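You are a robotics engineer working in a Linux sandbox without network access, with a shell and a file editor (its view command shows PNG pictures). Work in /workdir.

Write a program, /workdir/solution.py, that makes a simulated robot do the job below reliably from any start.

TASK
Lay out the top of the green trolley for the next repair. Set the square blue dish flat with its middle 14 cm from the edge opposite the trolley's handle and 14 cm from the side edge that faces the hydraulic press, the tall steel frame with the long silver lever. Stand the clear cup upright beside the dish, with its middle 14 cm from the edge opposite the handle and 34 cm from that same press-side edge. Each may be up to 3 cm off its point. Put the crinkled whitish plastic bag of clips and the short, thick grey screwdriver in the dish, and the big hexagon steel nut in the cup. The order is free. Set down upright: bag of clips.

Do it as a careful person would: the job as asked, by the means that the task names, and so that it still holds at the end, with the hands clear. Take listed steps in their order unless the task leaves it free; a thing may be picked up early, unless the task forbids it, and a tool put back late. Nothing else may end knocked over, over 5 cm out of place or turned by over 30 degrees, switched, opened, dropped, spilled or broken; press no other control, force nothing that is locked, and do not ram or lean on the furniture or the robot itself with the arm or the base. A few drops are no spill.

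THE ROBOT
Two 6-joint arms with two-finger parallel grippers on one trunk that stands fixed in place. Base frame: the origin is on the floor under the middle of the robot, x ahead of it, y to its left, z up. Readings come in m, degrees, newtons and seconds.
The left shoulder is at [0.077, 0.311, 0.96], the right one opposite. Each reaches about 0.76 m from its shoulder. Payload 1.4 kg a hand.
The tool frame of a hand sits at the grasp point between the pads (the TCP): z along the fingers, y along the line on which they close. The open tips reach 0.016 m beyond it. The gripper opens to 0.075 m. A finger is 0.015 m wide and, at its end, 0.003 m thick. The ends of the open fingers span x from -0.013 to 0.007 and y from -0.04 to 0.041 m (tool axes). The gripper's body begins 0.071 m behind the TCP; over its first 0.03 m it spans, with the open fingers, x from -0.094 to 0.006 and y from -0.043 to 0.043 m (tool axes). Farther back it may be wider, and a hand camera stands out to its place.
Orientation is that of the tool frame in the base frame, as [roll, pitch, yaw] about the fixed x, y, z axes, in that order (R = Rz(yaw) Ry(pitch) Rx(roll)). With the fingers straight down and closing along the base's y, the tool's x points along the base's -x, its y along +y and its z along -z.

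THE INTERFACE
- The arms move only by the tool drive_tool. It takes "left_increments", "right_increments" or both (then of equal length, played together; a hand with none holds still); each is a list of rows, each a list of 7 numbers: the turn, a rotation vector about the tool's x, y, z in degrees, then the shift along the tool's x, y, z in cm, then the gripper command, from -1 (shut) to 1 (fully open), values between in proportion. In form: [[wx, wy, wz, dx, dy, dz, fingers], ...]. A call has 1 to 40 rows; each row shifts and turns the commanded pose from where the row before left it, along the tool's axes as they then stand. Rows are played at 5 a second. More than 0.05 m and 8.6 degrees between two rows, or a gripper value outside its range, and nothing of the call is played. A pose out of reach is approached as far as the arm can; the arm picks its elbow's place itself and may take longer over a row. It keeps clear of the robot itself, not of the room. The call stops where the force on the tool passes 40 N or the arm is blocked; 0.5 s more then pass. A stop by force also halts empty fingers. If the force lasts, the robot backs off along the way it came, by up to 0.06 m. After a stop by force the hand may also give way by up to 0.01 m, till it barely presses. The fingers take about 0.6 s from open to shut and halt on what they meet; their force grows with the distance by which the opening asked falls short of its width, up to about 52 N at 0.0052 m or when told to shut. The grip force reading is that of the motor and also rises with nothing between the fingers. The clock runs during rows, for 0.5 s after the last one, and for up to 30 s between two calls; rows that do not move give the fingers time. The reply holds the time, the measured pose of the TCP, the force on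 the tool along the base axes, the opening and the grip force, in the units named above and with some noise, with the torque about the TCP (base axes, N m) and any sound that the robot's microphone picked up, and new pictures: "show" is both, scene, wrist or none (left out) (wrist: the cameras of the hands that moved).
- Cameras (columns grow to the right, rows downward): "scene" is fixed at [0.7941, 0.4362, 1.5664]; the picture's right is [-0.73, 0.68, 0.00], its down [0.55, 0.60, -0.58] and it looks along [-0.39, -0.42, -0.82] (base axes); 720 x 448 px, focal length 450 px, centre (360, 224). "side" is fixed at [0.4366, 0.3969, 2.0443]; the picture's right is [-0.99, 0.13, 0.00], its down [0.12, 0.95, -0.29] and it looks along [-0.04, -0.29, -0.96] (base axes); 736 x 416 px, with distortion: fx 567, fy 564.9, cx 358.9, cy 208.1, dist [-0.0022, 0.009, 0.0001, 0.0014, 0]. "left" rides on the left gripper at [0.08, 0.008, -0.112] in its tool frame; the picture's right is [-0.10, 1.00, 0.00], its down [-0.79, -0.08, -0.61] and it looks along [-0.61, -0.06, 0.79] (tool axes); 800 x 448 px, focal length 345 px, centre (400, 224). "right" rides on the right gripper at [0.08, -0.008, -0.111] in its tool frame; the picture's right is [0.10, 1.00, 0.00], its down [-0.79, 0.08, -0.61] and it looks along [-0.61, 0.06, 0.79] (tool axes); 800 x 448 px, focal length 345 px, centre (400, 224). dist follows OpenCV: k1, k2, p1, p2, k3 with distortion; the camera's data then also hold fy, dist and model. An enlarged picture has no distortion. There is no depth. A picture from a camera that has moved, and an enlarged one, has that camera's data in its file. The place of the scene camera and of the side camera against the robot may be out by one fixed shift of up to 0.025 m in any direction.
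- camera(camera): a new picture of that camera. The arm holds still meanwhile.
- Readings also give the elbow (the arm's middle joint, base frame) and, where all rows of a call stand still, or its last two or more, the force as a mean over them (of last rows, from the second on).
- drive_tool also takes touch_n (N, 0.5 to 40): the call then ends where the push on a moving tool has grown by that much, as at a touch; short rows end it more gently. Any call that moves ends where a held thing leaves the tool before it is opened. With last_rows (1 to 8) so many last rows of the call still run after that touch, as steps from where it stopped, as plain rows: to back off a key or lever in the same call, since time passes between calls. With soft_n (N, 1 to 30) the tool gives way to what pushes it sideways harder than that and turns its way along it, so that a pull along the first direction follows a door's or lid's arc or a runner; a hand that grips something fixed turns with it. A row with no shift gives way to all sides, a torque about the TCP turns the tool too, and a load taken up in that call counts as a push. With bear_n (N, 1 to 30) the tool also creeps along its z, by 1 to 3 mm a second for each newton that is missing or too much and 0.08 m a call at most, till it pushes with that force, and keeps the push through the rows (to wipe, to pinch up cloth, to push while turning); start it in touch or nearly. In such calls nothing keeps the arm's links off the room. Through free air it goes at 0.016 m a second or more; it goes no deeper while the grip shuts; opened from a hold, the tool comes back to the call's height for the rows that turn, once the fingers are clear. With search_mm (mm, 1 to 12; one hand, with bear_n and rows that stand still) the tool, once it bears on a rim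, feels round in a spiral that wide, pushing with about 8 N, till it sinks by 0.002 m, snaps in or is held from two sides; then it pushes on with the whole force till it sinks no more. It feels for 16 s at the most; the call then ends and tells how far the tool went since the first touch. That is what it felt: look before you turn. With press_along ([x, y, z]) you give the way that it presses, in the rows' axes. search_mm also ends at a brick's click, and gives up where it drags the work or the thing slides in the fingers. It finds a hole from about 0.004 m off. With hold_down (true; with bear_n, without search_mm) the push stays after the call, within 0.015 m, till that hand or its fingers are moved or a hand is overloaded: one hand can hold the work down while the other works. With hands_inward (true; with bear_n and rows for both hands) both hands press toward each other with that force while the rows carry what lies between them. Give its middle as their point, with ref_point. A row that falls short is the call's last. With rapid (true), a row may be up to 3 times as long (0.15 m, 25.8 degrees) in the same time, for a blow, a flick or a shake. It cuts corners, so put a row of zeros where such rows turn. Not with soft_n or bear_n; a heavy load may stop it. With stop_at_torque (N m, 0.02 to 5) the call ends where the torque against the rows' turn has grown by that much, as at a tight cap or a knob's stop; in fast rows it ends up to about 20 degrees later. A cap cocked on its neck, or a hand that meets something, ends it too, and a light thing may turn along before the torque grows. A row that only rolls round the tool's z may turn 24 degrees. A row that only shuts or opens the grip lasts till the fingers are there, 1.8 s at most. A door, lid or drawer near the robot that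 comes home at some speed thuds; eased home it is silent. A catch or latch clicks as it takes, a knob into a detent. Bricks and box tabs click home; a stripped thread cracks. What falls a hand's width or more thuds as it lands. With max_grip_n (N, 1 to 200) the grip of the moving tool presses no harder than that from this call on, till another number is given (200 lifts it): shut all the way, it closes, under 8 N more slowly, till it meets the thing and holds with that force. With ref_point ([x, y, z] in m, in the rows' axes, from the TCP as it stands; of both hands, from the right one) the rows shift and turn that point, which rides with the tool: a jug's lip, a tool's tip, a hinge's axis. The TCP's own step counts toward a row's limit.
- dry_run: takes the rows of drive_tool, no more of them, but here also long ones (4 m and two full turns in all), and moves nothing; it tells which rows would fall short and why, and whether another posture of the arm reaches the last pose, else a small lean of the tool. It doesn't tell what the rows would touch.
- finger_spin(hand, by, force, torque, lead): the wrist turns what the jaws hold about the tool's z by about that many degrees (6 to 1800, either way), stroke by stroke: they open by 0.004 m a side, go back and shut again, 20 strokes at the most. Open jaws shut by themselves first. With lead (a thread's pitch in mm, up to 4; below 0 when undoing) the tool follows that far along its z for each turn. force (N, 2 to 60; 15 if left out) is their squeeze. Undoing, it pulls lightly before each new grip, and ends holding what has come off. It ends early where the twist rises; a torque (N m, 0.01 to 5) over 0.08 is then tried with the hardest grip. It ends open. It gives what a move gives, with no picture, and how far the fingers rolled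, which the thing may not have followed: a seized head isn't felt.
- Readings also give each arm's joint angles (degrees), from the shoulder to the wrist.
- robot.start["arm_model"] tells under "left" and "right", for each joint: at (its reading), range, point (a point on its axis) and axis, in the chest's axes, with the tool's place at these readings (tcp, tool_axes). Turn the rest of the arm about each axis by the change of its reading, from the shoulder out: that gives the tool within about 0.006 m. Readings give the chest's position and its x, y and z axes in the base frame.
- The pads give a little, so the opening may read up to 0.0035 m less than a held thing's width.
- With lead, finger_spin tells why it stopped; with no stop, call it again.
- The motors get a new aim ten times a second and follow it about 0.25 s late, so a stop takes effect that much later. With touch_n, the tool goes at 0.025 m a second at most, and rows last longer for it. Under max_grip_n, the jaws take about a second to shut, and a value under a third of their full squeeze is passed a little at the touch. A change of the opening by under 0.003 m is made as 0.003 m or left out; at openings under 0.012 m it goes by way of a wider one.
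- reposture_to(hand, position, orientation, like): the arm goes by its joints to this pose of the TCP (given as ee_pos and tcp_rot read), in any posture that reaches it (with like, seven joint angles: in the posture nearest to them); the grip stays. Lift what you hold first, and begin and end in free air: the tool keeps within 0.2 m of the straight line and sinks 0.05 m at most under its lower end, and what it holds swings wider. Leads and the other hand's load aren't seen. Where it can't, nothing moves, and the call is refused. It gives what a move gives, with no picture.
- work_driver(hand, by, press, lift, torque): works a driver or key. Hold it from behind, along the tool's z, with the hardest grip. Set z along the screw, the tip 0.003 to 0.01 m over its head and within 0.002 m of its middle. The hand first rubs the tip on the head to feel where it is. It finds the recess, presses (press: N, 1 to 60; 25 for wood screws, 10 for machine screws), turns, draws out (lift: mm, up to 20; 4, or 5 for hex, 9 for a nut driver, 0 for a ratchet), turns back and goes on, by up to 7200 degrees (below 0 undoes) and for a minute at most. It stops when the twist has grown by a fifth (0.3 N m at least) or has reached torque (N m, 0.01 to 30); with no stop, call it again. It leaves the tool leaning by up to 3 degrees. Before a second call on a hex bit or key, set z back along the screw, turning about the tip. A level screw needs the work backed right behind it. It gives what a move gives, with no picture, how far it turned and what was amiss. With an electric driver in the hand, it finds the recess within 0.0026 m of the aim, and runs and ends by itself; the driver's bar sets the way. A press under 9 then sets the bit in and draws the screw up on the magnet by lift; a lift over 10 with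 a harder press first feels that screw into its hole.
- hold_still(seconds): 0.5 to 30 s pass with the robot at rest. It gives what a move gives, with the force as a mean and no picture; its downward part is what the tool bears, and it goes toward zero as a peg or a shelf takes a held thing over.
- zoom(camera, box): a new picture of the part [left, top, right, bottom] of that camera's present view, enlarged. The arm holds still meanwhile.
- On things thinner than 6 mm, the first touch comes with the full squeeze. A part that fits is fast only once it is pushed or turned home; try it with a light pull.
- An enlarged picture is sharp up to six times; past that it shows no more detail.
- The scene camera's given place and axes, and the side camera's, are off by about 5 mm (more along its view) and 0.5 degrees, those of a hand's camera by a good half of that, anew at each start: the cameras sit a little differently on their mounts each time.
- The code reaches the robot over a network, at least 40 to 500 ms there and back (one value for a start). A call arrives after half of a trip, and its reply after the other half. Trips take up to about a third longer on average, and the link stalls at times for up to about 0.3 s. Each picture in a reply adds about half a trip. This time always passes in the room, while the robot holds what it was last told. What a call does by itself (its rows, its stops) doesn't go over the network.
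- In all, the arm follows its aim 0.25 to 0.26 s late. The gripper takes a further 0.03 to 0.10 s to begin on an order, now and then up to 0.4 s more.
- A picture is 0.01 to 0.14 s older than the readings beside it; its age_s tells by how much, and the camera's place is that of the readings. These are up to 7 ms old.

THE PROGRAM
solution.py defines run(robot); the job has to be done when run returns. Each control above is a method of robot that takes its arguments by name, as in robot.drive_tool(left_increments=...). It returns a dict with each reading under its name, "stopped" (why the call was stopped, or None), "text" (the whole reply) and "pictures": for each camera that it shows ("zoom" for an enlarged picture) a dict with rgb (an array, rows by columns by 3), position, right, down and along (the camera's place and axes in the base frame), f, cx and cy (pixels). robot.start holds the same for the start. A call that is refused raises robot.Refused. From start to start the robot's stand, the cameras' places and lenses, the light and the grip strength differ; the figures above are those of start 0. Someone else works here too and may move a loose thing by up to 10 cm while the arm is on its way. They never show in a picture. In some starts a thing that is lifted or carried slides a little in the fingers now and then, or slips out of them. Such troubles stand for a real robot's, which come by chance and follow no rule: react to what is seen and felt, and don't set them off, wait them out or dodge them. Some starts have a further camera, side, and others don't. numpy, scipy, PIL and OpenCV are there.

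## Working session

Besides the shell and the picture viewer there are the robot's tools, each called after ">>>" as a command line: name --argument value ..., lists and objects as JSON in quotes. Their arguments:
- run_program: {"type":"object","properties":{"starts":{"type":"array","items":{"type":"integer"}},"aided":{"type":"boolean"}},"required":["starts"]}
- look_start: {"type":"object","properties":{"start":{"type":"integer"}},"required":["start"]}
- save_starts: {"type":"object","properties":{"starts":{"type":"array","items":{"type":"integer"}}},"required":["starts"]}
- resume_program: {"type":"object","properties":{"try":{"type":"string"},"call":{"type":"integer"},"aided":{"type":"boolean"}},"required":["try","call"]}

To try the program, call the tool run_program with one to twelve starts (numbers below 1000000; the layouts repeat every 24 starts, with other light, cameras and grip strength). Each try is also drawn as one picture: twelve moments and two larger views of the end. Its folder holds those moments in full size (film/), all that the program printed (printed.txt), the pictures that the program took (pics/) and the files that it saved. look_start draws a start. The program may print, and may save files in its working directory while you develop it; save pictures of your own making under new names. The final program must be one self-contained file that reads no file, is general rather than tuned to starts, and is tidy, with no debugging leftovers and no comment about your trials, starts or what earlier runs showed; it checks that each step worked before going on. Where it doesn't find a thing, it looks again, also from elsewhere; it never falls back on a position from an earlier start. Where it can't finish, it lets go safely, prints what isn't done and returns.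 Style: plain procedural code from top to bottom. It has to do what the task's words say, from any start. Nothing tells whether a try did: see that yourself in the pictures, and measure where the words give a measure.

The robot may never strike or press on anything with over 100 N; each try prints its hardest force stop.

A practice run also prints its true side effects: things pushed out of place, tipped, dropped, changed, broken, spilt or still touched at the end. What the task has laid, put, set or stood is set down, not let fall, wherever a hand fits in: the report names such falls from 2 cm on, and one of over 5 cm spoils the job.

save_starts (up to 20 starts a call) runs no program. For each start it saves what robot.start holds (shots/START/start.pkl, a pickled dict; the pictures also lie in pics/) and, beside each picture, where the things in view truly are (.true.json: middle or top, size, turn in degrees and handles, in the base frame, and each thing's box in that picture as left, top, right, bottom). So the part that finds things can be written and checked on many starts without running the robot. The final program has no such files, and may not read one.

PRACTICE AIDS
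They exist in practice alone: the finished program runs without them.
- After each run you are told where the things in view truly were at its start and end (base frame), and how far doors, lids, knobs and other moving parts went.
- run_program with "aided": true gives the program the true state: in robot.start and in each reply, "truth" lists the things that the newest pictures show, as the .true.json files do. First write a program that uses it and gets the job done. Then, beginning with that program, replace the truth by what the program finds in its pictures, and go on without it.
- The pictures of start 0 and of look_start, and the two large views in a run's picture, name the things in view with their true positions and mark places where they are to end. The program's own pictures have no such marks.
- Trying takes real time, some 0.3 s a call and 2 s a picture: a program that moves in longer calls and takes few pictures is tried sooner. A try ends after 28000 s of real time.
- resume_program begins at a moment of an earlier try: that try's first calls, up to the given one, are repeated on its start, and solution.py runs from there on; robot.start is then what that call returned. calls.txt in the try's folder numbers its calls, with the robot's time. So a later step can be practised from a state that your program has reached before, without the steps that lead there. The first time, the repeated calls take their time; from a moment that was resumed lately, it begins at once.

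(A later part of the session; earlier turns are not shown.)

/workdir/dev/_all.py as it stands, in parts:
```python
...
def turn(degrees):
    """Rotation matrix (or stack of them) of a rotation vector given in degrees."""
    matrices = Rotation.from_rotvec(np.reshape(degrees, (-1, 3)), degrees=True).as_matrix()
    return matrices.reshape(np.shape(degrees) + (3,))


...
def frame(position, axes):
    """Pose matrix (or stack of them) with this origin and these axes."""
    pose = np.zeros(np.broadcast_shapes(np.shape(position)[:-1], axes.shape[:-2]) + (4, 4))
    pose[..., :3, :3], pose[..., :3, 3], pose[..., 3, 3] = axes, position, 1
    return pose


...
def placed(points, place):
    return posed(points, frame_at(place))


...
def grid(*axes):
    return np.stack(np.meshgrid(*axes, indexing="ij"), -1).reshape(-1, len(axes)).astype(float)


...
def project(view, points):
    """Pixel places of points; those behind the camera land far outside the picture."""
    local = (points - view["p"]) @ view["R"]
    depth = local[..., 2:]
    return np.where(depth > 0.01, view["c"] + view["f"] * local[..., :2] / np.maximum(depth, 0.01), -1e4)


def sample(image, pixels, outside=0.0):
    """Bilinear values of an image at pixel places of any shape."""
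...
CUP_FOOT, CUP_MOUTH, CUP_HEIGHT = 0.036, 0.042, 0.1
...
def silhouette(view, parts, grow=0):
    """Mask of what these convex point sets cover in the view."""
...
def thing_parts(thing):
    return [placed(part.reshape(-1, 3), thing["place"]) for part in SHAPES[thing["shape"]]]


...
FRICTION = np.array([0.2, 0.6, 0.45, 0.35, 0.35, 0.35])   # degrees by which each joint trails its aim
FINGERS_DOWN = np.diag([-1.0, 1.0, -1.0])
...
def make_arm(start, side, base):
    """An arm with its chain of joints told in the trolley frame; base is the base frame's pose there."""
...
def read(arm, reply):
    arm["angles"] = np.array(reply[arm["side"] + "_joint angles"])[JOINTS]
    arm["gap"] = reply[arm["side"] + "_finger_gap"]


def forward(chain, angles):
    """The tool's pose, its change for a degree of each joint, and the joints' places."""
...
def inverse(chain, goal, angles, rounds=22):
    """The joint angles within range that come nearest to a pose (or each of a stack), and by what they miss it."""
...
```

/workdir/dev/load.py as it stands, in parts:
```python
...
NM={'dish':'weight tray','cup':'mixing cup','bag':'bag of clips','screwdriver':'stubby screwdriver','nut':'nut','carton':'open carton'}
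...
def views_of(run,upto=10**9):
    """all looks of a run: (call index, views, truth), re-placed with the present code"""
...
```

View /workdir/dev/m1.png

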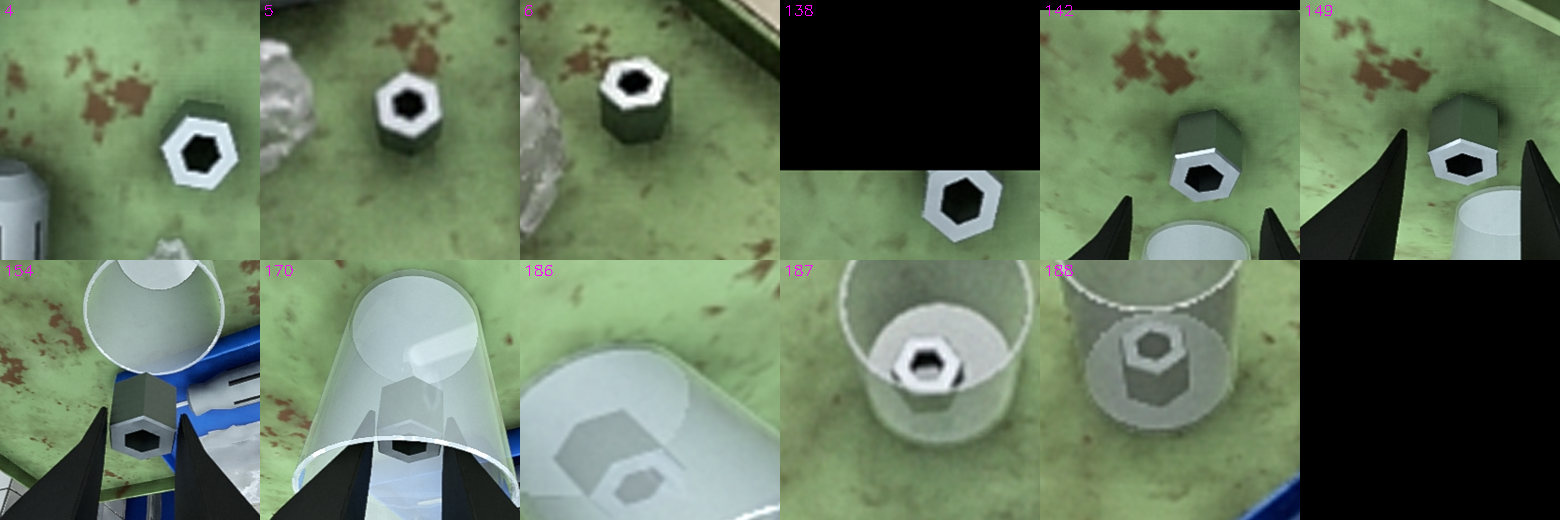

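```bash
cd /workdir && cat > dev/t_lag3.py <<'EOF'
exec(open('dev/load.py').read())
np.set_printoptions(precision=2,suppress=True,linewidth=220)
def records(run,nominal):
    L=pickle.load(open(f'runs/{run}/log.pkl','rb')); s=L[0][2]
    for side in ('left','right'):
        a=make_arm(s,side,np.eye(4)); P=forward(a['told'],a['aim'])[0]; out=[]
        if nominal: P=frame(P[:3,3],FINGERS_DOWN)
        for i,(n,k,r) in enumerate(L):
            if side+'_increments' not in k: continue
            q0,aim0=a['angles'],a['aim']; aims=[aim0]
            for row in k[side+'_increments']:
                P=P@frame(np.array(row[3:6])/100,turn(np.array(row[:3]))); aims.append(inverse({**a['told'],'range':a['told']['range']+[[-3],[3]]},P,aims[-1])[0])
            read(a,r); a['aim']=aims[-1]
            if r['stopped']: a['aim']=a['angles']; P=forward(a['told'],a['aim'])[0]; continue
            if len(aims)>2 and np.abs(aims[-1]-aims[0]).max()>1e-3 and r[side+'_contact_force'][2]<4: out.append((i,q0,np.array(aims),a['angles']))
        yield side,a,out
pickle.dump({(run,nom):list(records(run,nom)) for run in ('006_start0','006_start2','007_start0','007_start2') for nom in (0,1)},open('dev/lag.pkl','wb'))
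EOF
python3 dev/t_lag3.py; cat > dev/t_lag4.py <<'EOF'
exec(open('dev/load.py').read())
np.set_printoptions(precision=2,suppress=True,linewidth=220)
R=pickle.load(open('dev/lag.pkl','rb'))
for nom in (0,1):
  for gain,common in ((0,0),(0.3,0),(0.6,0),(0.3,0.15),(0.3,0.3),(0.5,0.3),(0.5,0.5)):
    line=[];E=[]
    for (run,n),sides in R.items():
      if n!=nom: continue
      for side,a,out in sides:
        if len(out)<8: continue
        leads=np.array([-FRICTION,FRICTION]); errs=[]
        for i,q0,aims,q in out:
            d=q-q0; end=aims[-1]-aims[max(0,len(aims)*2//3-1)]; ok=(np.abs(d)>0.35)&((d*end>0)|(np.abs(d)<2)); s=(d>0).astype(int)
            e=np.where(ok,aims[-1]-q-leads[s,range(6)],0)
            if ok[1:4].sum()>=2 and q[2]>35: errs.append(np.linalg.norm((forward(a['told'],q)[1]@e)[:3])*1000)
            leads[s,range(6)]+=gain*e; leads[1-s,range(6)]+=common*e
        line.append('%.1f'%np.sqrt(np.mean(np.square(errs)))); E+=errs
        if gain==0.3 and common==0 and nom==0: print('     ',run,side,leads[0],leads[1])
    print(nom,gain,common,line,'%.2f'%np.sqrt(np.mean(np.square(E))))
EOF
python3 dev/t_lag4.py
```

```text
0 0 0 ['3.7', '4.5', '4.8', '6.9', '3.4', '6.2'] 5.14
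      006_start0 left [-0.08 -0.63 -0.4  -0.89 -0.4  -0.18] [ 0.26  0.93 -0.12  0.19  0.6   0.23]
      006_start2 left [-0.19 -0.78 -0.66 -0.68 -0.39 -0.31] [ 0.12  0.76 -0.01  0.36  0.39  0.23]
      007_start0 left [ 0.16 -0.53 -1.33  0.23  0.02 -0.05] [ 0.21  0.88 -0.09  1.11  0.28  0.21]
      007_start0 right [-0.26 -0.98 -0.76 -0.21 -0.65 -0.6 ] [ 0.07  0.17 -0.2   0.41 -0.03 -0.25]
      007_start2 left [-0.2  -0.64 -0.31 -0.71 -0.45 -0.38] [0.15 0.31 0.63 0.02 0.33 0.15]
      007_start2 right [-0.15 -1.56 -0.2  -0.4  -0.24 -0.41] [0.4  0.34 0.19 0.4  0.19 0.41]
0 0.3 0 ['3.4', '3.9', '5.2', '5.7', '2.9', '7.9'] 5.00
0 0.6 0 ['3.5', '3.7', '6.2', '4.9', '3.0', '8.8'] 5.20
0 0.3 0.15 ['3.6', '4.1', '5.2', '5.0', '2.9', '7.6'] 4.79
0 0.3 0.3 ['4.1', '4.6', '5.2', '4.4', '3.2', '6.8'] 4.66
0 0.5 0.3 ['3.8', '4.3', '5.6', '4.4', '3.0', '7.9'] 4.84
0 0.5 0.5 ['4.4', '4.9', '5.3', '4.2', '3.3', '6.6'] 4.69
1 0 0 ['4.8', '6.4', '5.1', '5.4', '3.8', '5.7'] 5.09
1 0.3 0 ['4.3', '5.3', '5.6', '11.7', '3.2', '6.8'] 7.13
1 0.6 0 ['4.6', '4.9', '6.7', '9.1', '3.2', '7.7'] 6.48
1 0.3 0.15 ['4.4', '5.2', '5.6', '10.6', '3.2', '6.6'] 6.71
1 0.3 0.3 ['4.5', '5.3', '5.4', '7.9', '3.5', '6.2'] 5.75
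1 0.5 0.3 ['4.6', '5.1', '6.1', '8.5', '3.3', '7.0'] 6.12
1 0.5 0.5 ['4.8', '5.5', '5.7', '7.0', '3.6', '6.2'] 5.55
```

```bash
cd /workdir && cat > dev/t_cup.py <<'EOF'
exec(open('dev/load.py').read())
def spread(view,things):
    cup=things['cup']['place']
    spots=grid(*[np.arange(-0.03,0.031,0.002)]*2,[0.004]); spots=placed(spots[np.linalg.norm(spots[:,:2],axis=1)<0.029],cup)
    front=[p for n,t in things.items() if n not in('cup','nut','dish') for p in thing_parts(t)]
    pixels=project(view,spots); free=sample(~(view['hidden']|silhouette(view,front,3)),pixels)>0.99
    at=spots+(view['p']-spots)*(CUP_HEIGHT-0.004)/(view['p'][2]-0.004); off=np.linalg.norm(at[:,:2]-cup[:2],axis=1)-CUP_MOUTH
    light=sample(view['light'],pixels); out=[]
    for g in (off<-0.006,off>0.005):
        v=light[g&free]
        out.append(round(float(np.ptp(np.percentile(v,[5,90]))),2) if len(v)>150 else None)
    return out
for run in sys.argv[1:]:
    for i,b,V,truth in views_of(run):
        T={n:t for n in NM for t in truth if t['name']==NM[n] and 'centre' in t}
        if i<8: c0=np.array([t['top'] for t in truth if t['name']=='tool trolley top tray'][0])
        things={n:{'shape':n,'place':np.r_[np.array(t['centre'][:2])-c0[:2],t['foot_top_z'][0]-0.725,t['yaw']-(90 if n=='bag' else 0)]} for n,t in T.items()}
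        if 'cup' in things and len(V)>1: print(run,i,[spread(v,things) for v in V],'IN' if 'nut' in things and np.linalg.norm(things['nut']['place'][:2]-things['cup']['place'][:2])<0.03 else '')
EOF
python3 dev/t_cup.py 007_start0 007_start2 | sed 's/None/-/g'
```

```text
007_start0 6 [[-, 0.06], [-, 0.04], [0.03, -], [-, 0.16]] 
007_start0 11 [[-, 0.05], [-, -], [-, 0.14]] 
007_start0 15 [[-, -], [0.04, -], [-, 0.13]] 
007_start0 25 [[-, 0.09], [0.04, -], [-, 0.15]] 
007_start0 38 [[-, 0.05], [0.04, -], [-, 0.15]] 
007_start0 42 [[-, 0.2], [0.03, -], [-, 0.19]] 
007_start0 46 [[-, 0.19], [0.03, -], [-, 0.18]] 
007_start0 59 [[-, 0.21], [0.04, -], [-, 0.16]] 
007_start0 70 [[-, 0.05], [0.03, -], [-, 0.15]] 
007_start0 74 [[-, 0.12], [0.04, -], [-, 0.19]] 
007_start0 78 [[-, 0.13], [0.03, -], [-, 0.18]] 
007_start0 92 [[-, 0.18], [0.05, -], [-, 0.16]] 
007_start0 103 [[-, 0.12], [0.04, -], [-, 0.15]] 
007_start0 107 [[-, 0.14], [-, -], [-, 0.15]] 
007_start0 111 [[-, 0.13], [-, -], [-, 0.13]] 
007_start0 127 [[-, 0.08], [-, -], [-, 0.17]] 
007_start0 136 [[-, 0.1], [0.02, -], [-, 0.08]] 
007_start0 140 [[-, 0.08], [0.04, -], [-, 0.08]] 
007_start0 144 [[-, 0.08], [0.04, -], [-, 0.07]] 
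007_start0 156 [[0.02, -], [0.02, -], [-, 0.07]] IN
007_start0 188 [[-, 0.21], [1.04, -], [-, 0.5]] IN
007_start2 6 [[-, 0.08], [-, 0.15], [-, 0.11], [-, 0.2]] 
007_start2 11 [[-, 0.04], [-, -], [-, 0.12]] 
007_start2 15 [[-, -], [-, 0.11], [-, 0.12]] 
007_start2 28 [[-, 0.03], [-, 0.09], [-, 0.12]] 
007_start2 39 [[-, 0.1], [-, 0.09], [-, 0.12]] 
007_start2 43 [[-, -], [-, -], [-, 0.25]] 
007_start2 47 [[-, -], [-, -], [-, 0.25]] 
007_start2 59 [[-, -], [-, 0.1], [-, 0.12]] 
007_start2 63 [[-, -], [-, -], [-, 0.25]] 
007_start2 67 [[-, -], [-, -], [-, 0.25]] 
007_start2 79 [[-, -], [-, 0.1], [-, 0.12]] 
007_start2 83 [[-, -], [-, -], [-, 0.25]] 
007_start2 87 [[-, -], [-, -], [-, 0.25]] 
007_start2 98 [[-, -], [-, 0.09], [-, 0.12]] 
007_start2 102 [[-, -], [-, -], [-, 0.26]] 
007_start2 106 [[-, -], [-, -], [-, 0.25]] 
007_start2 118 [[-, -], [-, 0.1], [-, 0.12]] 
007_start2 122 [[-, -], [-, -], [-, 0.25]] 
007_start2 126 [[-, -], [-, -], [-, 0.25]] 
007_start2 142 [[-, 0.1], [-, 0.25]] 
007_start2 154 [[-, -], [-, 0.1], [-, 0.12]] 
007_start2 158 [[-, 0.08], [-, 0.1], [-, 0.12]] 
007_start2 162 [[-, 0.08], [-, 0.1], [-, 0.12]] 
007_start2 172 [[-, 0.07], [-, 0.1], [-, 0.12]] 
007_start2 184 [[-, 0.1], [-, 0.1], [-, 0.12]] 
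007_start2 188 [[-, 0.18], [-, 0.11], [-, 0.17]] 
007_start2 192 [[-, 0.16], [-, 0.1], [-, 0.17]] 
007_start2 205 [[-, 0.18], [-, 0.1], [-, 0.12]] 
007_start2 214 [[-, 0.1], [-, 0.11], [-, 0.12]] 
007_start2 218 [[-, 0.1], [-, 0.1], [-, 0.12]] 
007_start2 222 [[-, 0.11], [-, 0.11], [-, 0.12]] 
007_start2 234 [[-, 0.15], [-, 0.08], [-, 0.26]] 
007_start2 244 [[-, 0.1], [-, 0.1], [-, 0.12]] 
```

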